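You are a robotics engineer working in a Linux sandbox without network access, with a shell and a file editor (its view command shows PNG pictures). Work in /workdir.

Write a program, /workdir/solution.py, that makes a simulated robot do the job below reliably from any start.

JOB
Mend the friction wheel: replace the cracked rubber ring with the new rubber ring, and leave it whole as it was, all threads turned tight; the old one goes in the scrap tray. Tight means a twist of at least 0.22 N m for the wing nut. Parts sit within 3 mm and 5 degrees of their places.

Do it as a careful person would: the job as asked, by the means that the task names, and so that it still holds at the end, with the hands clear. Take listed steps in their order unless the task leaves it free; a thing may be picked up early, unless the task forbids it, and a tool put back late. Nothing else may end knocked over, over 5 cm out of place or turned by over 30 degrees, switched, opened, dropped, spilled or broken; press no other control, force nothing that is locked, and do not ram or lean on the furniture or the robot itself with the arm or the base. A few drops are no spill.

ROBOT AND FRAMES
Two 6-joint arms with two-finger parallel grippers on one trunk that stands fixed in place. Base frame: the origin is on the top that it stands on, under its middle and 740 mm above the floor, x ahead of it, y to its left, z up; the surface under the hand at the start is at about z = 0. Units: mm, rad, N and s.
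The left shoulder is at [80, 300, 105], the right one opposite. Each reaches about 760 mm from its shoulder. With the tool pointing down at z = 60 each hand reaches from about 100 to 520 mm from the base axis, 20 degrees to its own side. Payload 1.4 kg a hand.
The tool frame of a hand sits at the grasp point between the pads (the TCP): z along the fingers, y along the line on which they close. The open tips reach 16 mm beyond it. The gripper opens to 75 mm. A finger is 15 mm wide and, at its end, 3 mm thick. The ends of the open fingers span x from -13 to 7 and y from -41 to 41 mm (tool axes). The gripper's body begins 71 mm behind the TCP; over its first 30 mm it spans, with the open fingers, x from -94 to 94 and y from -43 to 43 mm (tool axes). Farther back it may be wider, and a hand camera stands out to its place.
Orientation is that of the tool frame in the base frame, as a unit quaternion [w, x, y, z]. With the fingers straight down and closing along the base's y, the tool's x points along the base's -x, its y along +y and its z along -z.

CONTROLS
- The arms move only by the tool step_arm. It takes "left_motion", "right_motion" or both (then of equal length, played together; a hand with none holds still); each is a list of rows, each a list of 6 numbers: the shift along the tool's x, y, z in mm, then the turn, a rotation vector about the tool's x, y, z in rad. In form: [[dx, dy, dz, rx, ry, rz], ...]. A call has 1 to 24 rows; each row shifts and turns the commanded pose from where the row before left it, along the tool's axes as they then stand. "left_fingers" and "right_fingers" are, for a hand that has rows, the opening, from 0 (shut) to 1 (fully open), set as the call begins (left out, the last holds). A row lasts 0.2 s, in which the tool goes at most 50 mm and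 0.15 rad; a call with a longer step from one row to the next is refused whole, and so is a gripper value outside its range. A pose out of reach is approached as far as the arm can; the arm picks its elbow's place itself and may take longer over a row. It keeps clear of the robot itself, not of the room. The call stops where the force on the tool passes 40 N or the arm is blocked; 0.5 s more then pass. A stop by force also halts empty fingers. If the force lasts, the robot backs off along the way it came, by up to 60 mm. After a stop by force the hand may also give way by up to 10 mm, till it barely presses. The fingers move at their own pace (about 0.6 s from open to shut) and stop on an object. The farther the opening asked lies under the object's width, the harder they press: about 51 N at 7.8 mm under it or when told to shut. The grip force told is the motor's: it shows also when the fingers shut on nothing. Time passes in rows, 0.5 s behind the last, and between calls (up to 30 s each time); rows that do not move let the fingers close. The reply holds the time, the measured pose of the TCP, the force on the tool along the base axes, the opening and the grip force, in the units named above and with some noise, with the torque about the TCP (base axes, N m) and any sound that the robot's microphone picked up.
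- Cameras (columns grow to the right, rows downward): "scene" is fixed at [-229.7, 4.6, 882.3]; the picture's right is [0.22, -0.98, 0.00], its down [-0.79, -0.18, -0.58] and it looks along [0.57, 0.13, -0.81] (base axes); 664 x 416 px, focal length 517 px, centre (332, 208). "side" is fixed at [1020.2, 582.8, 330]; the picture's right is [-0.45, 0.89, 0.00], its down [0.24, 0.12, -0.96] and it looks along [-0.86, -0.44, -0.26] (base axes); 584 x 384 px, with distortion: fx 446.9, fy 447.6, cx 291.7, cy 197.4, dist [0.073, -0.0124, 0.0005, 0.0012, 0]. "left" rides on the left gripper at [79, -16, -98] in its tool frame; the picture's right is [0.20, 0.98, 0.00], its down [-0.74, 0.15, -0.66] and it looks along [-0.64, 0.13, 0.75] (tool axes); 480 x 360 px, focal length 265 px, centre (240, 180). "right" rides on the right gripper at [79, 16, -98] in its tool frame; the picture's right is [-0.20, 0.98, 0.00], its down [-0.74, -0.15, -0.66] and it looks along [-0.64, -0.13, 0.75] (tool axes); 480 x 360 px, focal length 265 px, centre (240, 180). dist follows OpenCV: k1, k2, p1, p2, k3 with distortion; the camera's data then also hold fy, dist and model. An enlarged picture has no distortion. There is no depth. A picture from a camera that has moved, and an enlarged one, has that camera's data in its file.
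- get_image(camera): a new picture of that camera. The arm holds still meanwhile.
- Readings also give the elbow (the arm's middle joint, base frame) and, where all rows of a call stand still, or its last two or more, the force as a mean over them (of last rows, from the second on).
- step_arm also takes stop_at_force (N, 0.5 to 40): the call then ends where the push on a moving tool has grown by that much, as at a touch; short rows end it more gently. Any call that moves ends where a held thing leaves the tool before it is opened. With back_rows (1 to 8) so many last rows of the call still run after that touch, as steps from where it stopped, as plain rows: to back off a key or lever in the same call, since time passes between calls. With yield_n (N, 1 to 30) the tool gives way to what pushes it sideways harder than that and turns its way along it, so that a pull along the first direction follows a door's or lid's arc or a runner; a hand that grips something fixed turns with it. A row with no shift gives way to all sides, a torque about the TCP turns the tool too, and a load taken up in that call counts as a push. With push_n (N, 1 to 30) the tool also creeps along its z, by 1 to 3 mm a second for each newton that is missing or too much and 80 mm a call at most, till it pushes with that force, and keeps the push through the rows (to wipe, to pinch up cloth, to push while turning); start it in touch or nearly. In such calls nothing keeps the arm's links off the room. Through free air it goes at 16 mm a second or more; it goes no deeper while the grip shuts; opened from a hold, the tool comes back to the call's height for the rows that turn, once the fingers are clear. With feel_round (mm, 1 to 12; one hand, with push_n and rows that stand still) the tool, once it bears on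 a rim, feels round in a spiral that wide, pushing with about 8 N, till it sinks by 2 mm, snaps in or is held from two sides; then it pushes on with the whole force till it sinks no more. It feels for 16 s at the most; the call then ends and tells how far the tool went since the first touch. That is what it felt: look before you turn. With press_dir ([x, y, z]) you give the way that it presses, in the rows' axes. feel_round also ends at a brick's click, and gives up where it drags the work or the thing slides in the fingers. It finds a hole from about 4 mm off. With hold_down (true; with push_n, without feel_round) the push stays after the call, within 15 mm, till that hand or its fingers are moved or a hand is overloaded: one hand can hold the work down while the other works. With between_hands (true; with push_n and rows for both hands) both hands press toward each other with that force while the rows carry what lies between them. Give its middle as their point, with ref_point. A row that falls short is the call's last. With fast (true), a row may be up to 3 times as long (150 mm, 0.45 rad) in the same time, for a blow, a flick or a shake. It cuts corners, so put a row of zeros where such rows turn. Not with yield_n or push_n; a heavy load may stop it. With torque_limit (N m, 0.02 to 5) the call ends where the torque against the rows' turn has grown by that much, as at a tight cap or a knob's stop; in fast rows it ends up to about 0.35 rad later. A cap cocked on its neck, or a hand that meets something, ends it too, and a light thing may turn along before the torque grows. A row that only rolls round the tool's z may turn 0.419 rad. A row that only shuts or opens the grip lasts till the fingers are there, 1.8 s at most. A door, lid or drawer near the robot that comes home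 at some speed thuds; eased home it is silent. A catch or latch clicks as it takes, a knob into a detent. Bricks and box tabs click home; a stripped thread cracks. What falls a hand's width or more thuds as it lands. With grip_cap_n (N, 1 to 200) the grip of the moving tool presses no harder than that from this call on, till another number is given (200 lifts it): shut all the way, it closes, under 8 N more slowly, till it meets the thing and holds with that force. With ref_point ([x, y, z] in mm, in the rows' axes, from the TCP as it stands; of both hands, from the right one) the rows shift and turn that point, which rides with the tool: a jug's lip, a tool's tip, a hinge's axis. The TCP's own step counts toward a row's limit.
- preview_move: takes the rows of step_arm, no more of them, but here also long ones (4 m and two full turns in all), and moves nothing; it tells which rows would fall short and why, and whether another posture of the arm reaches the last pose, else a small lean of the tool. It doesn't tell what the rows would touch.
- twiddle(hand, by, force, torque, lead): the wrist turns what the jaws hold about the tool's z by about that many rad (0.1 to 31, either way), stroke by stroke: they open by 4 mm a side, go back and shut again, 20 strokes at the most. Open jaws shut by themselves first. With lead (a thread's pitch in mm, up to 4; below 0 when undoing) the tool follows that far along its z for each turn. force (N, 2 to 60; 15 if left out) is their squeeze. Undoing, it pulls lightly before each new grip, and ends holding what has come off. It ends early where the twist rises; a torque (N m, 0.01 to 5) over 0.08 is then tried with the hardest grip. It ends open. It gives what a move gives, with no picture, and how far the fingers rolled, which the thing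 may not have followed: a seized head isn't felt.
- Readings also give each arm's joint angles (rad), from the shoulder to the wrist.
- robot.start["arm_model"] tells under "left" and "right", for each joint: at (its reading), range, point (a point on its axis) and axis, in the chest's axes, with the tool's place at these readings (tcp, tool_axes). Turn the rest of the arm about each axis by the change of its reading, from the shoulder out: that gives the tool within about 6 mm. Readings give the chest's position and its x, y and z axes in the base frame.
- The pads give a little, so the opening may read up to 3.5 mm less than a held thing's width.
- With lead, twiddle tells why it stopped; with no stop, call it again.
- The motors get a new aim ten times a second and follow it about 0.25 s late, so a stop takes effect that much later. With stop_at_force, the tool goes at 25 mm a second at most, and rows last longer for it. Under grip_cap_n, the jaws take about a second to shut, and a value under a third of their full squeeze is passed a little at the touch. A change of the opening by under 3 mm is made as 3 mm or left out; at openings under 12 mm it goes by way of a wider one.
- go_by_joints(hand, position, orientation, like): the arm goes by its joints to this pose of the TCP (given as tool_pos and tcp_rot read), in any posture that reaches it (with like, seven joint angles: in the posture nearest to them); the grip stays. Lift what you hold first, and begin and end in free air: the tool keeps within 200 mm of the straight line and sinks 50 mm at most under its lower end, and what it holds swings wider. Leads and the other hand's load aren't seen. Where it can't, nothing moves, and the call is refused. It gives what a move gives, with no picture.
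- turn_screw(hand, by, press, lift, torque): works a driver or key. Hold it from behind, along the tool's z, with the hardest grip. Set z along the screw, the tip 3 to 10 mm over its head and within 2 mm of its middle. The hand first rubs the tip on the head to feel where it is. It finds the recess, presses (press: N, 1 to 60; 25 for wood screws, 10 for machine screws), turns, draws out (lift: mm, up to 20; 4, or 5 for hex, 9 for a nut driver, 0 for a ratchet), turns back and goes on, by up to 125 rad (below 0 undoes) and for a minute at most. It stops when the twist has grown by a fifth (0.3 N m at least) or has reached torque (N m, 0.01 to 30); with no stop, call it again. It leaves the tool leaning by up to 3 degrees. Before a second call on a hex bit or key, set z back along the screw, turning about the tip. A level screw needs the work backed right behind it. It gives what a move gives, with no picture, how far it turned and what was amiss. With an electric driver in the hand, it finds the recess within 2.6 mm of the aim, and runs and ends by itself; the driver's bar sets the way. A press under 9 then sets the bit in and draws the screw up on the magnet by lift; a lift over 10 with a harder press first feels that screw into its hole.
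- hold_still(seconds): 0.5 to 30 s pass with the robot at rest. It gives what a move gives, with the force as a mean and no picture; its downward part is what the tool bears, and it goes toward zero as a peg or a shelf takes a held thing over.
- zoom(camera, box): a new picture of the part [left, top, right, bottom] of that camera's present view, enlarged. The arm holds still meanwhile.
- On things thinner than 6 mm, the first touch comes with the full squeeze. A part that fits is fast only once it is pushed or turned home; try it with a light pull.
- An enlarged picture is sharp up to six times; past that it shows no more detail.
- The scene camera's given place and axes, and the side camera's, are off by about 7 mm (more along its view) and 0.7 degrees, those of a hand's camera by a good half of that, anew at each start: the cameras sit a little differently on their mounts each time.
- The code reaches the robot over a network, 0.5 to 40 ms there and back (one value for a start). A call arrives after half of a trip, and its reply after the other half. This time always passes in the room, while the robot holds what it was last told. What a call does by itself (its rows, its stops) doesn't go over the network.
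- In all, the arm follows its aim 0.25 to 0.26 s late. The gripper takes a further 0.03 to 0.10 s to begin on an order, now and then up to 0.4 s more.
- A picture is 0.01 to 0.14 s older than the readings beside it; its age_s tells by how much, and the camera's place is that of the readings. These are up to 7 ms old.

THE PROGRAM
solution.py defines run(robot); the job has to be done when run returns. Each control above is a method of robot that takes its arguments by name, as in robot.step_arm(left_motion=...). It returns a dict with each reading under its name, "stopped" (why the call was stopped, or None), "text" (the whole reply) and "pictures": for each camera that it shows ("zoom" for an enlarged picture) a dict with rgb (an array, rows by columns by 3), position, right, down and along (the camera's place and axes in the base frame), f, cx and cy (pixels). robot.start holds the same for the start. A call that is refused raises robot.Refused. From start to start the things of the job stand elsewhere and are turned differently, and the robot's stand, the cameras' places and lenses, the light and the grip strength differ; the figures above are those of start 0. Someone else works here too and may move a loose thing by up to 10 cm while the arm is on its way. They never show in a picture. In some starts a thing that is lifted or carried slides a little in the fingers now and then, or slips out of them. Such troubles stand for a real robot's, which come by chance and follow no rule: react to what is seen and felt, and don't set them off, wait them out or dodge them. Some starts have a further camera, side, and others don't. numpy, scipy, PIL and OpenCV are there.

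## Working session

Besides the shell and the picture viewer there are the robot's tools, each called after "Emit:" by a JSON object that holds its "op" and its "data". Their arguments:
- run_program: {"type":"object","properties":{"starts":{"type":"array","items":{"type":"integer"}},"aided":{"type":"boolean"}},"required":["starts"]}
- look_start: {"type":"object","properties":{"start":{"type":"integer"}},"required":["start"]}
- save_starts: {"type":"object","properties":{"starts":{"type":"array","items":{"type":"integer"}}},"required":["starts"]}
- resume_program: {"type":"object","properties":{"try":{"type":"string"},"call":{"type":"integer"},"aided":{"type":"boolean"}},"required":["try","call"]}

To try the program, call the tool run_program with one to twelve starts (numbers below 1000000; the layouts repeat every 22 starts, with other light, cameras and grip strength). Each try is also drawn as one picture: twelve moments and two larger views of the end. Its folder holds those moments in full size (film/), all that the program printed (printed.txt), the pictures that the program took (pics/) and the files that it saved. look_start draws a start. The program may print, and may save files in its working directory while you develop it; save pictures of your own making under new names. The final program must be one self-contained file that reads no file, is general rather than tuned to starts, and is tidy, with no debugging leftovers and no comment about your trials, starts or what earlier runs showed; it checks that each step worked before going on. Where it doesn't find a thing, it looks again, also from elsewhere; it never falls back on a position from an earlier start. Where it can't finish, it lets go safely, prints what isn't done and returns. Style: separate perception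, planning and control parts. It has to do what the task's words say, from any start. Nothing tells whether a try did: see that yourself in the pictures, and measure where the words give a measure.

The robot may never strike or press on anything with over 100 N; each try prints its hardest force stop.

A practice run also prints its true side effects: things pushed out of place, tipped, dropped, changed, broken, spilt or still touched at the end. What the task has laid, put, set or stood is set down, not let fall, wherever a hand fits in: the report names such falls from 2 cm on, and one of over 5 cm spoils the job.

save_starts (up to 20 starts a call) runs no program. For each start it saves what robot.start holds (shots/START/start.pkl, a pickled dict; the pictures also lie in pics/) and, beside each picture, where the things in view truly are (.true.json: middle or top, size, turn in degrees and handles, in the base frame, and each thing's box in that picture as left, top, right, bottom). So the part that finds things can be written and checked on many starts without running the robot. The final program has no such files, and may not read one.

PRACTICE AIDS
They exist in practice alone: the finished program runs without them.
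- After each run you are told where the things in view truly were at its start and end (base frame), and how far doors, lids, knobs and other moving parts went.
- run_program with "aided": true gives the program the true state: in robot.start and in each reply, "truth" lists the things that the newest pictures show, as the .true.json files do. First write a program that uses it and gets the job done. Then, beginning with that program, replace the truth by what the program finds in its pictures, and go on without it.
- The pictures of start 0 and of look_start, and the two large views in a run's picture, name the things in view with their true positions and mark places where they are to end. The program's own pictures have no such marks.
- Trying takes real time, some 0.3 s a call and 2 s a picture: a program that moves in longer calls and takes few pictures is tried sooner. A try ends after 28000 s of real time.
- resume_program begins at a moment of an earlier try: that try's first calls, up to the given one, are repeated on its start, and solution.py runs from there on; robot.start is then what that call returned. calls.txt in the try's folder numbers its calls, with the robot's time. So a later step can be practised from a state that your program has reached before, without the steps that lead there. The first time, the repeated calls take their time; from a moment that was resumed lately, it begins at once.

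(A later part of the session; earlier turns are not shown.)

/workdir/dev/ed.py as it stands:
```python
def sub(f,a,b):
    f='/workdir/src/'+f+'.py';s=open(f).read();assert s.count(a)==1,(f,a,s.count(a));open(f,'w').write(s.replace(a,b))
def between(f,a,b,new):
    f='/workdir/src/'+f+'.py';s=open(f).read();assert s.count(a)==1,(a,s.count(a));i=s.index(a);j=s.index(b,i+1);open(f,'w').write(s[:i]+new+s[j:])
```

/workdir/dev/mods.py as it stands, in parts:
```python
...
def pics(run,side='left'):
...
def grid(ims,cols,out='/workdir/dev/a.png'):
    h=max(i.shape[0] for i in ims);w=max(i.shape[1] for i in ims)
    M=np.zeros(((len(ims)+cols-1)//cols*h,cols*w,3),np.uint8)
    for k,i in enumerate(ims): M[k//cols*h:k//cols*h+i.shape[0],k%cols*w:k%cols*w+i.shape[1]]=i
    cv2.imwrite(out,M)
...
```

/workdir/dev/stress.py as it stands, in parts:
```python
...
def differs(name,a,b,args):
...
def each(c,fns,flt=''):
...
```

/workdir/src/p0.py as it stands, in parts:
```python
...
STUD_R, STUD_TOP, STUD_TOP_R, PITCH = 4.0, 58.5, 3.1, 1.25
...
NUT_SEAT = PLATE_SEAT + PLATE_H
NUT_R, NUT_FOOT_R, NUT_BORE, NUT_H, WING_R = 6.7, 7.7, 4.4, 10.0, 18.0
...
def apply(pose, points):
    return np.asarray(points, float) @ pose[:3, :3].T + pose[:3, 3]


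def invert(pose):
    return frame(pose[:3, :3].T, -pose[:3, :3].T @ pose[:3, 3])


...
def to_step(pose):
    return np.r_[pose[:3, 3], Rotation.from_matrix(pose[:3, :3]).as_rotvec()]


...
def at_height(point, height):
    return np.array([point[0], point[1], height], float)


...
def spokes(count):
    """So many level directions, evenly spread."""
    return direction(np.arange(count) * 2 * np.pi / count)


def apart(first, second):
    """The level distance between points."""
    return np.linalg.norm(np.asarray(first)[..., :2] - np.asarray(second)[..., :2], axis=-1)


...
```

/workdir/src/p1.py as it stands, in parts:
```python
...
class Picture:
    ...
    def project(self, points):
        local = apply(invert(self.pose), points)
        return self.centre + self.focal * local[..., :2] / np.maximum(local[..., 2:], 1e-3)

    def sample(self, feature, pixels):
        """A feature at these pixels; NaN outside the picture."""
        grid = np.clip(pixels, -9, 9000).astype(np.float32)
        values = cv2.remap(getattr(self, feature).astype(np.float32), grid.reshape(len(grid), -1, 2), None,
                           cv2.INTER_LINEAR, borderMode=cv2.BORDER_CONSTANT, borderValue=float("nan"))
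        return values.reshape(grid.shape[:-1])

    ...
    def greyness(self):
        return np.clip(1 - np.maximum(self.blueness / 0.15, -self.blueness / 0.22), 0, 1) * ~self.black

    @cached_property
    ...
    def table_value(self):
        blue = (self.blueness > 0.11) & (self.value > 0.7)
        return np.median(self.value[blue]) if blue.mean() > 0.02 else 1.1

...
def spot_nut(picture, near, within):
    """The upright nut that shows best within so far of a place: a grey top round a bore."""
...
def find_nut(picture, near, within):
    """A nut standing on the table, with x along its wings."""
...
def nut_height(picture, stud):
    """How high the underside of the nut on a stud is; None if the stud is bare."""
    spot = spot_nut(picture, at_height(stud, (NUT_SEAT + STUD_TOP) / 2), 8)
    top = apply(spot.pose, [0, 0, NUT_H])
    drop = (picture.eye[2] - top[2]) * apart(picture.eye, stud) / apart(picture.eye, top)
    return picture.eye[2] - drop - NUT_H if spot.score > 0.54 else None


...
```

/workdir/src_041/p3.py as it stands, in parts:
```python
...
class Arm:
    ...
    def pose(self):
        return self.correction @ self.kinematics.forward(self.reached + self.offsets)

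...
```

```bash
cd /workdir && sed -n '/^\[465/,/^\[490/p' runs/039_start129/out.txt | grep -v "~holds" | cut -c1-170; cat > /tmp/v.py <<'EOF'
exec(open('/workdir/dev/mods.py').read())
ims=[]
for run,i in (('032_start79',93),('035_start94',131),('035_start94',588),('039_start129',471),('039_start129',473),('041_start150',90)):
    p={p.index:p for p in pics(run)}[i]
    g=(np.dstack([p.greyness]*3)*255).astype(np.uint8);g[p.hidden>0]=(80,0,0)
    ims+= [np.vstack([p.rgb[...,::-1],g])]
grid([cv2.resize(i,None,fx=.65,fy=.65,interpolation=cv2.INTER_AREA) for i in ims],6)
EOF
python /tmp/v.py; cat > /tmp/v2.py <<'EOF'
import sys;sys.argv=['x','src']
__name__='lib'
exec(open('/workdir/dev/stress.py').read())
S=[spot_nut(p,at_height(a[0],(NUT_SEAT+STUD_TOP)/2),8).score for run,n,key,name,p,a,kw,res in each('base',['nut_height'])]
np.set_printoptions(precision=2);print(np.sort(S)[:25],np.median(S))
EOF
python /tmp/v2.py
```

```text
[465 864s] pull 3.6  o 12.8 F [-1.3  1.8 -6.8] T -0.02 p [0.2 2.9 1.7] h -90 None
[468 872s] TEXT ['stopped in row 6 (left hand): the held thing left the tool; the commanded pose is now the measured one'] 0.0
[468 872s] SLIP nut 3 [409.1 112.   82.5] yaw 80 tilt 0.4 None
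[468 872s] MISSED the nut 3 slipped out of the fingers
[471 878s] wings 168.0 None None
[473 880s] wings 12.000000000000002 None None
[477 883s] search nut 3 0.82 0.94 [419.6  97.6  59.5] yaw -125 tilt 119.0 []
[499 909s] stray 0.93 [-0.7 -0.3] lean 0.00 room 13 gap 2.0  o 42.9 F [ 0.9 -1.2  4.2] T -0.03 p [409.5 104.3  66.5] h -51 None
[502 913s] stray up  o 13.8 F [ 0.5  0.1 -0.9] T -0.03 p [414.3 107.1  95.1] h -51 None
[511 922s] set down nut 3 gap 0.9  o 13.8 F [-1.3 -0.1  6.1] T 0.0 p [363.9 281.2  18.9] h -122 None
[516 930s] search nut 3 1.07 0.84 [360.1 270.2   8.2] yaw -150 tilt 99.0 []
[537 957s] stray 0.92 [ 1.7 -5.2] lean -0.60 room 65 gap 1.5  o 47.7 F [-2.6  3.1  6.8] T -0.08 p [353.6 280.7  17.6] h 124 None
[540 961s] stray up  o 34.6 F [-0.7 -0.3 -0.6] T 0.01 p [353.2 278.8  97.5] h 124 None
[549 975s] set down nut 3 gap 0.8  o 34.6 F [-2.2  1.1  5. ] T -0.01 p [351.3 286.1  20. ] h -57 None
[554 981s] search nut 3 0.53 0.79 [351.9 285.3   0. ] yaw 40 tilt 0.0 []
[556 987s] close [352.7 284.    2.4] yaw 42 tilt 0.0 None
[565 997s] refit [ 1.3  0.4 -1.9  0.   0.3 -0. ]
[568 998s] stud [-1.2 -1.7  0. ]
[571 1000s] stud [-1.1 -1.7  0. ]
[581 1008s] nut gap -2.7  o 15.0 F [0.5 1.5 6.2] T -0.03 p [ 0.1 -0.6 -2.7] h 110 None
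[584 1015s] pull 1.7  o 14.4 F [-1.3  1.4 -6.8] T 0.02 p [ 0.4  2.3 -0.7] h -90 None
[585 1019s]   ~regrip  o 30.4 F [ 0.4 -0.8  0.1] T -0.04 p [-0.1 -2.4  0.9] h 90 None
[586 1022s]   ~stroke 55.7  o 15.4 F [-0.8  0.3  0.3] T 0.07 p [0.9 0.8 0.2] h -89 None
[587 1026s]   ~regrip  o 30.4 F [-2.4  0.3  0.3] T 0.0 p [ 0.1 -1.   1.1] h 90 None
[588 1030s]   ~stroke 55.1  o 15.4 F [ 2.6 -1.5  2.2] T 0.05 p [ 0.3 -0.4  0.3] h -89 None
[589 1033s]   ~regrip  o 30.4 F [1.2 0.6 0.5] T 0.0 p [-0.3  0.9  0.2] h 90 None
[590 1037s]   ~stroke 54.5  o 15.4 F [ 1.3 -2.4  0.2] T 0.07 p [ 0.6  0.2 -1.1] h -89 None
[591 1041s]   ~regrip  o 30.4 F [ 1.  -0.8  0. ] T 0.01 p [-0.2  0.2 -0.4] h 90 None
[592 1044s]   ~stroke 53.8  o 15.4 F [ 1.8 -2.2  0.9] T 0.06 p [ 0.6 -0.5 -0.8] h -89 None
[593 1048s]   ~regrip  o 30.4 F [1.3 0.6 0.6] T -0.04 p [-0.6 -0.1 -0.6] h 90 None
[594 1051s]   ~stroke 53.2  o 14.4 F [ 2.6 -3.3  0.7] T 0.04 p [ 0.2 -1.3 -1. ] h -89 None
[595 1055s]   ~regrip  o 30.4 F [-1.9  0.7 -1.1] T 0.0 p [-0.3  1.2 -0.3] h 90 None
[596 1058s]   ~stroke 52.6  o 14.4 F [ 1.8 -3.3  1.9] T 0.1 p [-0.1 -1.5 -0.4] h -90 None
[597 1062s]   ~regrip  o 29.4 F [0.7 0.  0.6] T -0.01 p [-0.5  0.1  0.6] h 90 None
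[598 1066s]   ~stroke 51.9  o 14.4 F [ 4.2 -2.6  2.9] T 0.06 p [ 0.1 -0.8  0.3] h -89 None
[599 1070s]   ~regrip  o 30.4 F [ 1.8 -0.3  1. ] T -0.05 p [ 0.3  1.1 -0.3] h 90 None
[600 1073s]   ~stroke 51.3  o 14.4 F [ 3.2 -1.6  1.1] T 0.03 p [ 0.5 -0.7 -0.6] h -90 None
[601 1077s]   ~regrip  o 30.4 F [ 0.7 -0.1  0. ] T 0.0 p [ 0.  -1.   0.8] h 90 None
[602 1080s]   ~stroke 50.7  o 14.4 F [-0.8  0.2  0.1] T 0.06 p [-0.1 -0.7 -0.7] h -89 None
[603 1084s]   ~regrip  o 30.4 F [2.1 0.7 1.5] T -0.01 p [ 0.3  0.3 -0.9] h 90 None
[604 1088s]   ~stroke 50.1  o 14.4 F [ 2.8 -3.7  2. ] T 0.05 p [ 0.4 -1.1 -0.9] h -89 None
[605 1092s]   ~regrip  o 30.4 F [1.3 0.2 1.1] T -0.03 p [0.  0.4 0.5] h 90 None
[607 1098s]   ~stroke 49.5  o 14.4 F [-0.7  0.6  0.3] T 0.06 p [-0.4 -1.4 -0.4] h -89 None
[608 1102s]   ~regrip  o 30.4 F [ 1.1 -0.4  1. ] T 0.0 p [-0.2  1.1 -0.2] h 90 None
[609 1104s]   ~stroke 48.8 STOP o 14.4 F [ 0.9 -0.2 -0.2] T -0.08 p [ 0.1 -0.6  0. ] h 67 None
[610 1105s]   ~stroke 48.7  o 14.4 F [-4.5  1.9  0.4] T 0.32 p [-0.   0.2  0. ] h 65 None
[611 1106s]   ~stroke 48.7  o 14.4 F [-3.5  2.3  1.1] T 0.23 p [-0.7 -0.5  0.2] h 62 None
[612 1108s]   ~stroke 48.7  o 14.4 F [-4.2  1.8  0.2] T 0.4 p [-0.3 -0.6 -0.1] h 60 None
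[613 1109s]   ~stroke 48.7  o 14.4 F [-2.5 -0.2 -0.5] T 0.3 p [-0.  -0.6  0.1] h 56 None
[614 1110s]   ~stroke 48.7  o 14.4 F [-2.9 -0.7 -0.8] T 0.47 p [ 0.  -0.7  0.1] h 54 None
[615 1111s]   ~stroke 48.7  o 14.4 F [-3.9  0.4  0.1] T 0.42 p [-0.1 -0.6  0.1] h 50 None
[616 1112s]   ~stroke 48.7  o 14.4 F [-6.2  3.   0.2] T 0.7 p [-0.3 -0.5  0.2] h 47 None
[616 1112s] tight at 48.7  o 14.4 F [-6.2  3.   0.2] T 0.7 p [408.7 110.8  68.4] h 47 None
[617 1114s] ===== check that nut 1 is tight (ck 4)
[621 1117s] wings 42.0 48.90872709710976 None
[623 1120s] wings 42.0 46.34554683337748 None
[627 1126s]   ~stroke 48.5 STOP o 13.4 F [ 0.9 -1.   1.7] T -0.06 p [-0.5 -1.7  2.4] h 44 None
[628 1127s]   ~stroke 48.5  o 13.4 F [-4.6  1.6 -0.2] T 0.4 p [-0.9 -1.5  2. ] h 43 None
[629 1128s]   ~stroke 48.5  o 13.8 F [-4.5  3.5 -0.8] T 0.54 p [-0.9 -1.7  2. ] h 42 None
[629 1128s] tight at 48.5  o 13.8 F [-4.5  3.5 -0.8] T 0.54 p [353.4 166.3  69. ] h 42 None
[630 1129s] ===== check that nut 2 is tight (ck 3)
[634 1133s] wings 27.0 46.724722497536845 None
[636 1135s] wings 27.0 47.706771258873914 None
[639 1140s]   ~stroke 48.5 STOP o 13.4 F [ 1.1 -1.4  1.5] T -0.03 p [-0.3 -1.2  3.4] h 44 None
[640 1142s]   ~stroke 48.5  o 13.4 F [0.1 0.6 0.9] T 0.33 p [-0.4 -1.   3. ] h 43 None
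[641 1143s]   ~stroke 48.5  o 13.4 F [-2.2  1.3  0.5] T 0.58 p [-0.7 -1.   2.8] h 42 None
[641 1143s] tight at 48.5  o 13.4 F [-2.2  1.3  0.5] T 0.58 p [333.7  91.9  70.4] h 42 None
[642 1144s] ===== check that nut 3 is tight (ck 2)
[646 1148s] wings 42.0 50.339948743846406 None
[648 1150s] wings 42.0 49.35645776302016 None
[651 1155s]   ~stroke 48.5 STOP o 13.4 F [ 5.  -1.2  1.6] T -0.15 p [ 0.3 -1.2  3.5] h 48 None
[652 1156s]   ~stroke 48.5  o 13.4 F [0.2 1.2 2.9] T 0.32 p [ 0.1 -0.4  2.5] h 47 None
[653 1158s]   ~stroke 48.5  o 13.4 F [-0.1 -1.   1.1] T 0.41 p [-0.1 -1.   2.9] h 46 None
[654 1159s]   ~stroke 48.5  o 13.4 F [-3.   0.6  0. ] T 0.59 p [-0.3 -0.8  2.8] h 43 None
[654 1159s] tight at 48.5  o 13.4 F [-3.   0.6  0. ] T 0.59 p [408.8 110.5  71. ] h 43 None
[655 1160s] ===== check the mended wheel (ck 1)
[658 1163s] inspect [131  40  22  23   2  18] [135  48  48  32   9  32] [-0.4  0.7 -0.  -0.   0.  -0. ]
[660 1164s] inspect [135  20  20  27  24  20] [142  20  22  32  32  32] [ 0.5  0.2  0.2 -0.   0.   0. ]
[666 1174s] real 1915.0932831764221
[0.52 0.6  0.64 0.64 0.68 0.68 0.68 0.69 0.7  0.72 0.72 0.72 0.73 0.74 0.74 0.75 0.75 0.75 0.75 0.76 0.76 0.76 0.76 0.77 0.77] 0.8399585
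```

View /workdir/dev/a.png

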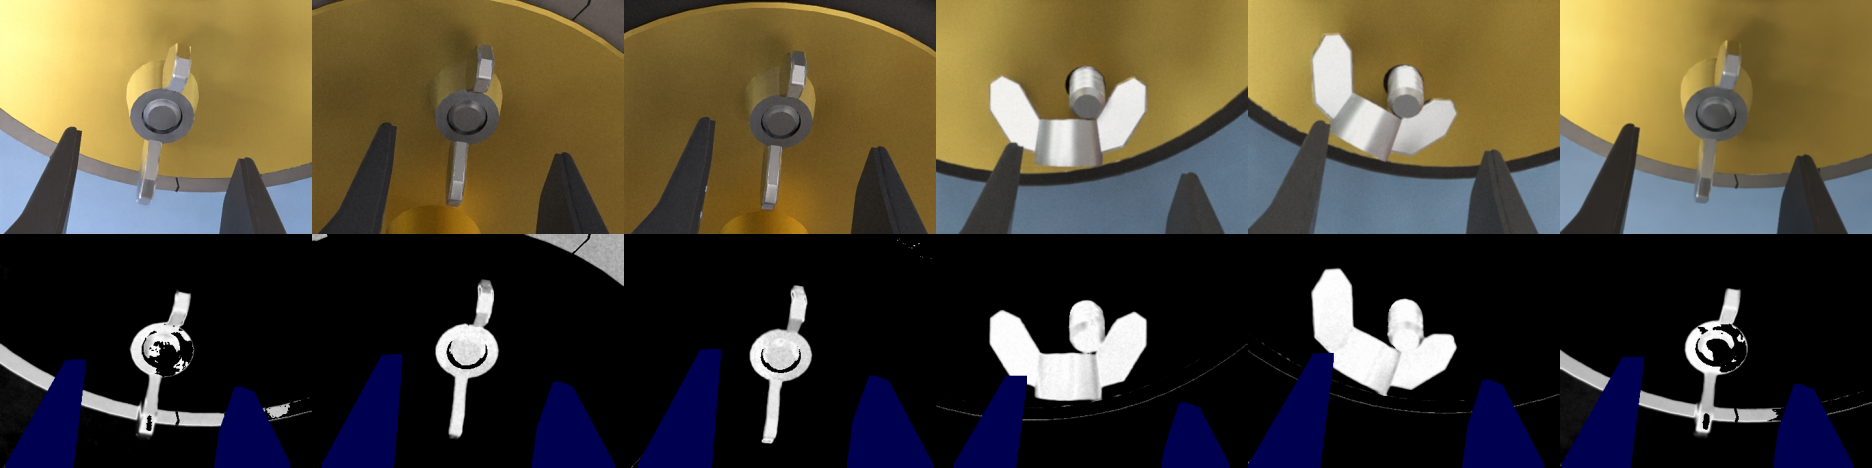

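```bash
cd /workdir && grep -c "\] search" runs/03[5-9]*/out.txt runs/04*/out.txt | grep -v ":0"; grep -n "def spot_stray_nut\|def match_nut\|def grey_at\|def greyness" src_032/p1.py src_037/p1.py src_038/p1.py
```

```text
runs/037_start104/out.txt:1
runs/038_start115/out.txt:1
runs/039_start119/out.txt:1
runs/039_start129/out.txt:3
runs/040_start135/out.txt:1
src_032/p1.py:108:    def greyness(self):
src_032/p1.py:435:def grey_at(picture, points):
src_032/p1.py:474:def spot_stray_nut(picture, near, within):
src_032/p1.py:507:def match_nut(picture, ground, cell=0.7):
src_037/p1.py:108:    def greyness(self):
src_037/p1.py:436:def grey_at(picture, points):
src_037/p1.py:475:def spot_stray_nut(picture, near, within):
src_037/p1.py:508:def match_nut(picture, ground, cell=0.7):
src_038/p1.py:108:    def greyness(self):
src_038/p1.py:437:def grey_at(picture, points):
src_038/p1.py:476:def spot_stray_nut(picture, near, within):
src_038/p1.py:509:def match_nut(picture, ground, cell=0.7):
```

```bash
cd /workdir && export OMP_NUM_THREADS=1 OPENBLAS_NUM_THREADS=1; (python dev/replay.py src_039 039_start119 039_start129 & (python dev/replay.py src_038 038_start115; python dev/replay.py src_037 037_start104; python dev/replay.py src_032 032_start79); wait) 2>&1 | tail; cat > /tmp/e.py <<'EOF'
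exec(open('/workdir/dev/ed.py').read())
sub('p1','''        return np.clip(1 - np.maximum(self.blueness / 0.15, -self.blueness / 0.22), 0, 1) * ~self.black
''','''        lit = np.clip(10 * self.value / self.table_value - 3.5, 0, 1)
        return np.clip(1 - np.maximum(self.blueness / 0.15, -self.blueness / 0.22), 0, 1) * lit
''')
sub('p1','else 1.1','else 1.2')
EOF
python /tmp/e.py; cat > /tmp/v2.py <<'EOF'
import sys;sys.argv=['x','src']
__name__='lib'
exec(open('/workdir/dev/stress.py').read())
np.set_printoptions(precision=2)
S=[]
for run,n,key,name,p,a,kw,res in each('base',['nut_height','match_nut','spot_stray_nut','find_nut']):
    if name=='nut_height': S.append(spot_nut(p,at_height(a[0],(NUT_SEAT+STUD_TOP)/2),8).score)
    elif name=='find_nut':
        d=differs(name,res,find_nut(p,*a),a)
        if d: print(run,key,name,d)
    else:
        r=globals()[name](p,*a);print(run,key[0],name,'%.2f > %.2f'%(res.score,r.score),'moved %.1f'%apart(r.pose[:3,3],res.pose[:3,3]),'turn %.0f'%np.degrees(np.linalg.norm(to_step(invert(r.pose)@res.pose)[3:])))
print(np.sort(S)[:25],np.median(S))
EOF
python /tmp/v2.py
```

```text
038_start115 572 572 120
039_start119 567 567 117
037_start104 568 568 120
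039_start129 666 666 142
032_start79 561 561 119
037_start104 444 spot_stray_nut 0.41 > 0.41 moved 0.0 turn 0
037_start104 445 match_nut 0.81 > 0.81 moved 0.0 turn 0
038_start115 444 spot_stray_nut 0.47 > 0.47 moved 0.0 turn 0
038_start115 445 match_nut 0.82 > 0.82 moved 0.7 turn 0
039_start119 390 spot_stray_nut 0.52 > 0.52 moved 0.0 turn 0
039_start119 391 match_nut 0.81 > 0.81 moved 0.0 turn 0
039_start129 476 spot_stray_nut 0.02 > 0.07 moved 2.0 turn 0
039_start129 476 spot_stray_nut 0.82 > 0.82 moved 0.0 turn 0
039_start129 477 match_nut 0.94 > 0.94 moved 0.0 turn 0
039_start129 479 match_nut 0.93 > 0.93 moved 0.0 turn 0
039_start129 515 spot_stray_nut 1.07 > 1.07 moved 0.0 turn 0
039_start129 516 match_nut 0.84 > 0.84 moved 0.0 turn 0
039_start129 518 match_nut 0.92 > 0.92 moved 0.0 turn 0
039_start129 553 spot_stray_nut 0.53 > 0.57 moved 0.0 turn 0
039_start129 554 match_nut 0.79 > 0.79 moved 0.0 turn 0
040_start135 428 spot_stray_nut 0.45 > 0.45 moved 0.0 turn 0
040_start135 429 match_nut 0.82 > 0.82 moved 0.0 turn 0
[0.45 0.53 0.64 0.64 0.68 0.68 0.68 0.69 0.72 0.72 0.72 0.73 0.74 0.74 0.75 0.75 0.75 0.75 0.75 0.76 0.76 0.76 0.76 0.77 0.77] 0.84890354
```

```bash
cd /workdir && cat > /tmp/v2.py <<'EOF'
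import sys;sys.argv=['x','src']
__name__='lib'
exec(open('/workdir/dev/stress.py').read())
np.set_printoptions(precision=2)
R=[];ims=[]
for run,n,key,name,p,a,kw,res in each('base',['nut_height']):
    s=spot_nut(p,at_height(a[0],(NUT_SEAT+STUD_TOP)/2),8)
    pts=np.concatenate([r*spokes(24) for r in (4.8,5.5,6.2)])+apply(s.pose,[0,0,NUT_H])
    v=p.sample('value',p.project(pts))/p.table_value;b=p.sample('blueness',p.project(pts))
    R.append((s.score,np.percentile(v,20),np.median(b),p.table_value,run,key[0]))
    if s.score<.69:
        g=(np.dstack([p.greyness]*3)*255).astype(np.uint8);g[p.hidden>0]=(80,0,0)
        ims+= [cv2.resize(np.vstack([p.rgb[...,::-1],g]),None,fx=.5,fy=.5,interpolation=cv2.INTER_AREA)];print('%.2f v %.2f b %.2f tv %.2f'%R[-1][:4],*R[-1][4:])
print(np.sort([r[1] for r in R])[:20])
cv2.imwrite('/workdir/dev/a.png',np.hstack(ims))
EOF
python /tmp/v2.py
```

```text
0.68 v 0.78 b 0.03 tv 1.80 038_start117 515
0.69 v 1.21 b 0.03 tv 1.20 038_start117 529
0.64 v 1.09 b 0.04 tv 1.20 039_start127 544
0.68 v 0.96 b 0.04 tv 1.49 039_start127 560
0.45 v 0.77 b 0.00 tv 1.31 039_start129 471
0.53 v 0.83 b -0.00 tv 1.42 039_start129 473
0.68 v 0.84 b 0.04 tv 1.20 040_start138 585
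0.64 v 0.80 b 0.03 tv 1.33 040_start138 601
[0.48 0.49 0.5  0.5  0.52 0.53 0.54 0.54 0.54 0.54 0.56 0.56 0.56 0.57 0.57 0.57 0.57 0.58 0.58 0.58]
```

View /workdir/dev/a.png

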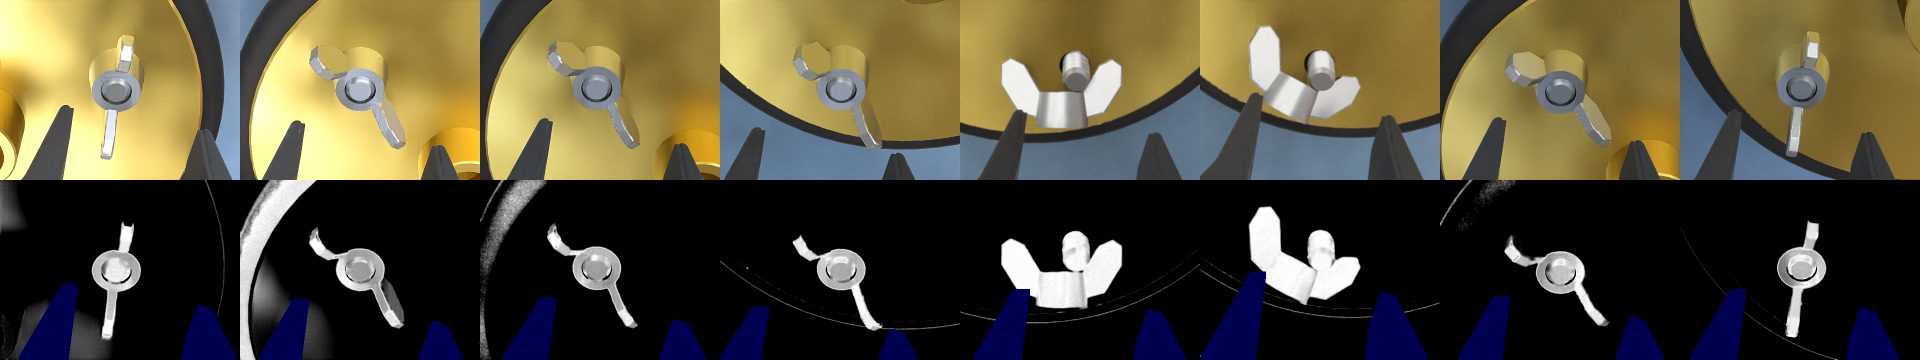

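```bash
cd /workdir && sed -i 's/if spot.score > 0.54 else None/if spot.score > 0.56 else None/' src/p1.py && python dev/b.py && cp -r src src_042
```

```text
(no output)
```

Emit:
{"op": "run_program", "data": {"starts": [146,73,151,152,153,154,155,156,157,158,159,160]}}

```text
start 146: the program ran to its end; ended at 1017 s after 538 calls; force stops 0; side effects: none; picture: runs/043_start146/film.png
truly, at the start (base frame, mm): new rubber ring middle [207.0, -81.0, 8.0], turned 91.0 degrees; clamp plate middle [332.0, 92.0, 56.0], turned -135.0 degrees; wing nut middle [301.0, 60.0, 59.0], turned -135.0 degrees; wing nut middle [376.0, 80.0, 59.0], turned -135.0 degrees; wing nut middle [321.0, 135.0, 59.0], turned -135.0 degrees; cracked rubber ring middle [332.0, 92.0, 38.0], turned -135.0 degrees; scrap top [599.0, 260.0, 4.0], turned -146.0 degrees; scrap tray middle [599.0, 260.0, 15.0], turned -146.0 degrees; leaflet middle [619.0, -71.0, 133.0], turned -137.0 degrees
truly, at the end (base frame, mm): new rubber ring middle [333.0, 92.0, 38.0], turned 125.0 degrees; clamp plate middle [333.0, 91.0, 56.0], turned -135.0 degrees; wing nut middle [301.0, 60.0, 58.0], turned 19.0 degrees; wing nut middle [376.0, 80.0, 58.0], turned -4.0 degrees; wing nut middle [321.0, 135.0, 58.0], turned 35.0 degrees; cracked rubber ring middle [594.0, 267.0, 12.0], turned -161.0 degrees; scrap top [599.0, 260.0, 4.0], turned -146.0 degrees; scrap tray middle [599.0, 260.0, 15.0], turned -146.0 degrees

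start 73: the program ran to its end; ended at 1154 s after 658 calls; force stops 1, the hardest at 40 N; side effects: none; picture: runs/043_start73/film.png
truly, at the start (base frame, mm): new rubber ring middle [205.0, -6.0, 8.0], turned -135.0 degrees; clamp plate middle [403.0, 163.0, 56.0], turned -135.0 degrees; wing nut middle [371.0, 131.0, 59.0], turned -135.0 degrees; wing nut middle [447.0, 151.0, 59.0], turned -135.0 degrees; wing nut middle [391.0, 206.0, 59.0], turned -135.0 degrees; cracked rubber ring middle [403.0, 163.0, 38.0], turned -135.0 degrees; scrap top [531.0, 432.0, 4.0], turned -110.0 degrees; scrap tray middle [531.0, 432.0, 15.0], turned -110.0 degrees; leaflet middle [625.0, -74.0, 133.0], turned -133.0 degrees
truly, at the end (base frame, mm): new rubber ring middle [403.0, 163.0, 38.0], turned -99.0 degrees; clamp plate middle [403.0, 163.0, 56.0], turned -135.0 degrees; wing nut middle [371.0, 131.0, 58.0], turned 31.0 degrees; wing nut middle [447.0, 151.0, 58.0], turned 53.0 degrees; wing nut middle [391.0, 206.0, 58.0], turned -134.0 degrees; cracked rubber ring middle [523.0, 432.0, 12.0], turned -69.0 degrees; scrap top [531.0, 432.0, 4.0], turned -110.0 degrees; scrap tray middle [531.0, 432.0, 15.0], turned -110.0 degrees

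start 151: the program ran to its end; ended at 1026 s after 549 calls; force stops 0; side effects: none; picture: runs/043_start151/film.png
truly, at the start (base frame, mm): new rubber ring middle [203.0, -47.0, 8.0], turned 174.0 degrees; clamp plate middle [368.0, 127.0, 56.0], turned -135.0 degrees; wing nut middle [336.0, 95.0, 59.0], turned -135.0 degrees; wing nut middle [411.0, 116.0, 59.0], turned -135.0 degrees; wing nut middle [356.0, 171.0, 59.0], turned -135.0 degrees; cracked rubber ring middle [368.0, 127.0, 38.0], turned -135.0 degrees; scrap top [594.0, 274.0, 4.0], turned -131.0 degrees; scrap tray middle [594.0, 274.0, 15.0], turned -131.0 degrees; leaflet middle [652.0, -16.0, 133.0], turned -139.0 degrees
truly, at the end (base frame, mm): new rubber ring middle [368.0, 127.0, 38.0], turned -156.0 degrees; clamp plate middle [369.0, 127.0, 56.0], turned -135.0 degrees; wing nut middle [336.0, 95.0, 58.0], turned 30.0 degrees; wing nut middle [411.0, 116.0, 58.0], turned 38.0 degrees; wing nut middle [356.0, 171.0, 58.0], turned 48.0 degrees; cracked rubber ring middle [589.0, 276.0, 12.0], turned -88.0 degrees; scrap top [594.0, 274.0, 4.0], turned -131.0 degrees; scrap tray middle [594.0, 274.0, 15.0], turned -131.0 degrees

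start 152: the program ran to its end; ended at 1084 s after 603 calls; force stops 0; side effects: none; picture: runs/043_start152/film.png
truly, at the start (base frame, mm): new rubber ring middle [252.0, -234.0, 8.0], turned 130.0 degrees; clamp plate middle [368.0, 127.0, 56.0], turned -135.0 degrees; wing nut middle [336.0, 95.0, 59.0], turned -135.0 degrees; wing nut middle [411.0, 116.0, 59.0], turned -135.0 degrees; wing nut middle [356.0, 171.0, 59.0], turned -135.0 degrees; cracked rubber ring middle [368.0, 127.0, 38.0], turned -135.0 degrees; scrap top [518.0, 392.0, 4.0], turned -162.0 degrees; scrap tray middle [518.0, 392.0, 15.0], turned -162.0 degrees; leaflet middle [599.0, -9.0, 133.0], turned -117.0 degrees
truly, at the end (base frame, mm): new rubber ring middle [369.0, 127.0, 38.0], turned -163.0 degrees; clamp plate middle [367.0, 128.0, 56.0], turned -135.0 degrees; wing nut middle [336.0, 95.0, 58.0], turned 20.0 degrees; wing nut middle [411.0, 116.0, 58.0], turned 33.0 degrees; wing nut middle [356.0, 171.0, 58.0], turned 40.0 degrees; cracked rubber ring middle [518.0, 394.0, 12.0], turned -27.0 degrees; scrap top [518.0, 392.0, 4.0], turned -162.0 degrees; scrap tray middle [518.0, 392.0, 15.0], turned -162.0 degrees

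start 153: the program ran to its end; ended at 1031 s after 563 calls; force stops 0; side effects: none; picture: runs/043_start153/film.png
truly, at the start (base frame, mm): new rubber ring middle [558.0, -378.0, 8.0], turned 67.0 degrees; clamp plate middle [368.0, -127.0, 56.0], turned -45.0 degrees; wing nut middle [400.0, -159.0, 59.0], turned -45.0 degrees; wing nut middle [379.0, -84.0, 59.0], turned -45.0 degrees; wing nut middle [324.0, -139.0, 59.0], turned -45.0 degrees; cracked rubber ring middle [368.0, -127.0, 38.0], turned -45.0 degrees; scrap top [260.0, 81.0, 4.0], turned -35.0 degrees; scrap tray middle [260.0, 81.0, 15.0], turned -35.0 degrees; leaflet middle [625.0, 66.0, 133.0], turned -49.0 degrees
truly, at the end (base frame, mm): new rubber ring middle [369.0, -128.0, 38.0], turned 114.0 degrees; clamp plate middle [369.0, -128.0, 56.0], turned -45.0 degrees; wing nut middle [400.0, -159.0, 58.0], turned 89.0 degrees; wing nut middle [379.0, -84.0, 58.0], turned 95.0 degrees; wing nut middle [324.0, -139.0, 58.0], turned 92.0 degrees; cracked rubber ring middle [262.0, 76.0, 12.0], turned 10.0 degrees; scrap top [260.0, 81.0, 4.0], turned -35.0 degrees; scrap tray middle [260.0, 81.0, 15.0], turned -35.0 degrees

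start 154: the program ran to its end; ended at 1079 s after 596 calls; force stops 0; side effects: none; picture: runs/043_start154/film.png
truly, at the start (base frame, mm): new rubber ring middle [258.0, -267.0, 8.0], turned 77.0 degrees; clamp plate middle [332.0, 92.0, 56.0], turned -135.0 degrees; wing nut middle [301.0, 60.0, 59.0], turned -135.0 degrees; wing nut middle [376.0, 80.0, 59.0], turned -135.0 degrees; wing nut middle [321.0, 135.0, 59.0], turned -135.0 degrees; cracked rubber ring middle [332.0, 92.0, 38.0], turned -135.0 degrees; scrap top [446.0, 331.0, 4.0], turned -147.0 degrees; scrap tray middle [446.0, 331.0, 15.0], turned -147.0 degrees; leaflet middle [606.0, -34.0, 133.0], turned -135.0 degrees
truly, at the end (base frame, mm): new rubber ring middle [333.0, 92.0, 38.0], turned 169.0 degrees; clamp plate middle [333.0, 92.0, 56.0], turned -135.0 degrees; wing nut middle [301.0, 60.0, 58.0], turned 26.0 degrees; wing nut middle [376.0, 80.0, 58.0], turned 23.0 degrees; wing nut middle [321.0, 135.0, 58.0], turned 24.0 degrees; cracked rubber ring middle [445.0, 334.0, 12.0], turned -101.0 degrees; scrap top [446.0, 331.0, 4.0], turned -147.0 degrees; scrap tray middle [446.0, 331.0, 15.0], turned -147.0 degrees

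start 155: the program ran to its end; ended at 1054 s after 592 calls; force stops 0; side effects: none; picture: runs/043_start155/film.png
truly, at the start (base frame, mm): new rubber ring middle [145.0, 78.0, 8.0], turned -43.0 degrees; clamp plate middle [332.0, 233.0, 56.0], turned -135.0 degrees; wing nut middle [301.0, 202.0, 59.0], turned -135.0 degrees; wing nut middle [376.0, 222.0, 59.0], turned -135.0 degrees; wing nut middle [321.0, 277.0, 59.0], turned -135.0 degrees; cracked rubber ring middle [332.0, 233.0, 38.0], turned -135.0 degrees; scrap top [473.0, 499.0, 4.0], turned -155.0 degrees; leaflet middle [591.0, 147.0, 133.0], turned -149.0 degrees; scrap tray middle [473.0, 499.0, 15.0], turned -155.0 degrees
truly, at the end (base frame, mm): new rubber ring middle [332.0, 233.0, 38.0], turned -5.0 degrees; clamp plate middle [332.0, 232.0, 56.0], turned -135.0 degrees; wing nut middle [301.0, 202.0, 58.0], turned -138.0 degrees; wing nut middle [376.0, 222.0, 58.0], turned 134.0 degrees; wing nut middle [321.0, 277.0, 58.0], turned -118.0 degrees; cracked rubber ring middle [469.0, 499.0, 12.0], turned -25.0 degrees; scrap top [473.0, 499.0, 4.0], turned -155.0 degrees; scrap tray middle [473.0, 499.0, 15.0], turned -155.0 degrees; leaflet middle [591.0, 147.0, 133.0], turned -149.0 degrees

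start 156: the program ran to its end; ended at 1072 s after 550 calls; force stops 0; side effects: none; picture: runs/043_start156/film.png
truly, at the start (base frame, mm): new rubber ring middle [147.0, -128.0, 8.0], turned -113.0 degrees; clamp plate middle [297.0, 127.0, 56.0], turned -135.0 degrees; wing nut middle [265.0, 95.0, 59.0], turned -135.0 degrees; wing nut middle [340.0, 116.0, 59.0], turned -135.0 degrees; wing nut middle [285.0, 171.0, 59.0], turned -135.0 degrees; cracked rubber ring middle [297.0, 127.0, 38.0], turned -135.0 degrees; scrap top [492.0, 270.0, 4.0], turned -167.0 degrees; scrap tray middle [492.0, 270.0, 15.0], turned -167.0 degrees; leaflet middle [551.0, -69.0, 133.0], turned -135.0 degrees
truly, at the end (base frame, mm): new rubber ring middle [298.0, 127.0, 38.0], turned -76.0 degrees; clamp plate middle [297.0, 127.0, 56.0], turned -136.0 degrees; wing nut middle [265.0, 95.0, 58.0], turned 16.0 degrees; wing nut middle [340.0, 116.0, 58.0], turned -122.0 degrees; wing nut middle [285.0, 171.0, 58.0], turned 37.0 degrees; cracked rubber ring middle [489.0, 271.0, 12.0], turned -122.0 degrees; scrap top [492.0, 270.0, 4.0], turned -167.0 degrees; scrap tray middle [492.0, 270.0, 15.0], turned -167.0 degrees; leaflet middle [551.0, -69.0, 133.0], turned -135.0 degrees

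start 157: the program ran to its end; ended at 1134 s after 608 calls; force stops 0; side effects: none; picture: runs/043_start157/film.png
truly, at the start (base frame, mm): new rubber ring middle [203.0, -145.0, 8.0], turned 104.0 degrees; clamp plate middle [368.0, 198.0, 56.0], turned -135.0 degrees; wing nut middle [336.0, 166.0, 59.0], turned -135.0 degrees; wing nut middle [411.0, 186.0, 59.0], turned -135.0 degrees; wing nut middle [356.0, 241.0, 59.0], turned -135.0 degrees; cracked rubber ring middle [368.0, 198.0, 38.0], turned -135.0 degrees; scrap top [589.0, 397.0, 4.0], turned -145.0 degrees; scrap tray middle [589.0, 397.0, 15.0], turned -145.0 degrees; leaflet middle [617.0, 36.0, 133.0], turned -133.0 degrees
truly, at the end (base frame, mm): new rubber ring middle [367.0, 198.0, 38.0], turned 148.0 degrees; clamp plate middle [367.0, 198.0, 56.0], turned -135.0 degrees; wing nut middle [336.0, 166.0, 58.0], turned 42.0 degrees; wing nut middle [411.0, 186.0, 58.0], turned -140.0 degrees; wing nut middle [356.0, 241.0, 58.0], turned -133.0 degrees; cracked rubber ring middle [585.0, 400.0, 12.0], turned -15.0 degrees; scrap tray middle [589.0, 397.0, 15.0], turned -145.0 degrees

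start 158: the program ran to its end; ended at 1062 s after 554 calls; force stops 0; side effects: none; picture: runs/043_start158/film.png
truly, at the start (base frame, mm): new rubber ring middle [200.0, 57.0, 8.0], turned -154.0 degrees; clamp plate middle [438.0, 198.0, 56.0], turned -135.0 degrees; wing nut middle [407.0, 166.0, 59.0], turned -135.0 degrees; wing nut middle [482.0, 186.0, 59.0], turned -135.0 degrees; wing nut middle [427.0, 241.0, 59.0], turned -135.0 degrees; cracked rubber ring middle [438.0, 198.0, 38.0], turned -135.0 degrees; scrap top [661.0, 441.0, 4.0], turned -151.0 degrees; scrap tray middle [661.0, 441.0, 15.0], turned -151.0 degrees; leaflet middle [612.0, -21.0, 133.0], turned -144.0 degrees
truly, at the end (base frame, mm): new rubber ring middle [439.0, 198.0, 38.0], turned -129.0 degrees; clamp plate middle [439.0, 198.0, 56.0], turned -134.0 degrees; wing nut middle [407.0, 166.0, 58.0], turned -130.0 degrees; wing nut middle [482.0, 186.0, 58.0], turned -128.0 degrees; wing nut middle [427.0, 241.0, 58.0], turned -122.0 degrees; cracked rubber ring middle [659.0, 444.0, 12.0], turned -165.0 degrees; scrap top [661.0, 441.0, 4.0], turned -151.0 degrees

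start 159: the program ran to its end; ended at 1038 s after 556 calls; force stops 0; side effects: none; picture: runs/043_start159/film.png
truly, at the start (base frame, mm): new rubber ring middle [198.0, 40.0, 8.0], turned -148.0 degrees; clamp plate middle [403.0, 233.0, 56.0], turned -135.0 degrees; wing nut middle [371.0, 202.0, 59.0], turned -135.0 degrees; wing nut middle [447.0, 222.0, 59.0], turned -135.0 degrees; wing nut middle [391.0, 277.0, 59.0], turned -135.0 degrees; cracked rubber ring middle [403.0, 233.0, 38.0], turned -135.0 degrees; scrap tray middle [561.0, 480.0, 15.0], turned -151.0 degrees; leaflet middle [694.0, 121.0, 133.0], turned -126.0 degrees
truly, at the end (base frame, mm): new rubber ring middle [404.0, 232.0, 38.0], turned -124.0 degrees; clamp plate middle [403.0, 233.0, 56.0], turned -134.0 degrees; wing nut middle [371.0, 202.0, 58.0], turned -132.0 degrees; wing nut middle [447.0, 222.0, 58.0], turned -153.0 degrees; wing nut middle [391.0, 277.0, 58.0], turned -122.0 degrees; cracked rubber ring middle [561.0, 481.0, 12.0], turned -164.0 degrees; scrap top [561.0, 479.0, 4.0], turned -151.0 degrees; scrap tray middle [561.0, 479.0, 15.0], turned -151.0 degrees

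start 160: the program ran to its end; ended at 1108 s after 583 calls; force stops 0; side effects: none; picture: runs/043_start160/film.png
truly, at the start (base frame, mm): new rubber ring middle [264.0, -153.0, 8.0], turned -15.0 degrees; clamp plate middle [438.0, 198.0, 56.0], turned -135.0 degrees; wing nut middle [407.0, 166.0, 59.0], turned -135.0 degrees; wing nut middle [482.0, 186.0, 59.0], turned -135.0 degrees; wing nut middle [427.0, 241.0, 59.0], turned -135.0 degrees; cracked rubber ring middle [438.0, 198.0, 38.0], turned -135.0 degrees; scrap top [613.0, 403.0, 4.0], turned -160.0 degrees; scrap tray middle [613.0, 403.0, 15.0], turned -160.0 degrees; leaflet middle [692.0, 66.0, 133.0], turned -136.0 degrees
truly, at the end (base frame, mm): new rubber ring middle [438.0, 198.0, 38.0], turned 43.0 degrees; clamp plate middle [439.0, 198.0, 56.0], turned -135.0 degrees; wing nut middle [407.0, 166.0, 58.0], turned -142.0 degrees; wing nut middle [482.0, 186.0, 58.0], turned -129.0 degrees; wing nut middle [427.0, 241.0, 58.0], turned 60.0 degrees; cracked rubber ring middle [615.0, 405.0, 12.0], turned -170.0 degrees; scrap top [613.0, 403.0, 4.0], turned -160.0 degrees
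```

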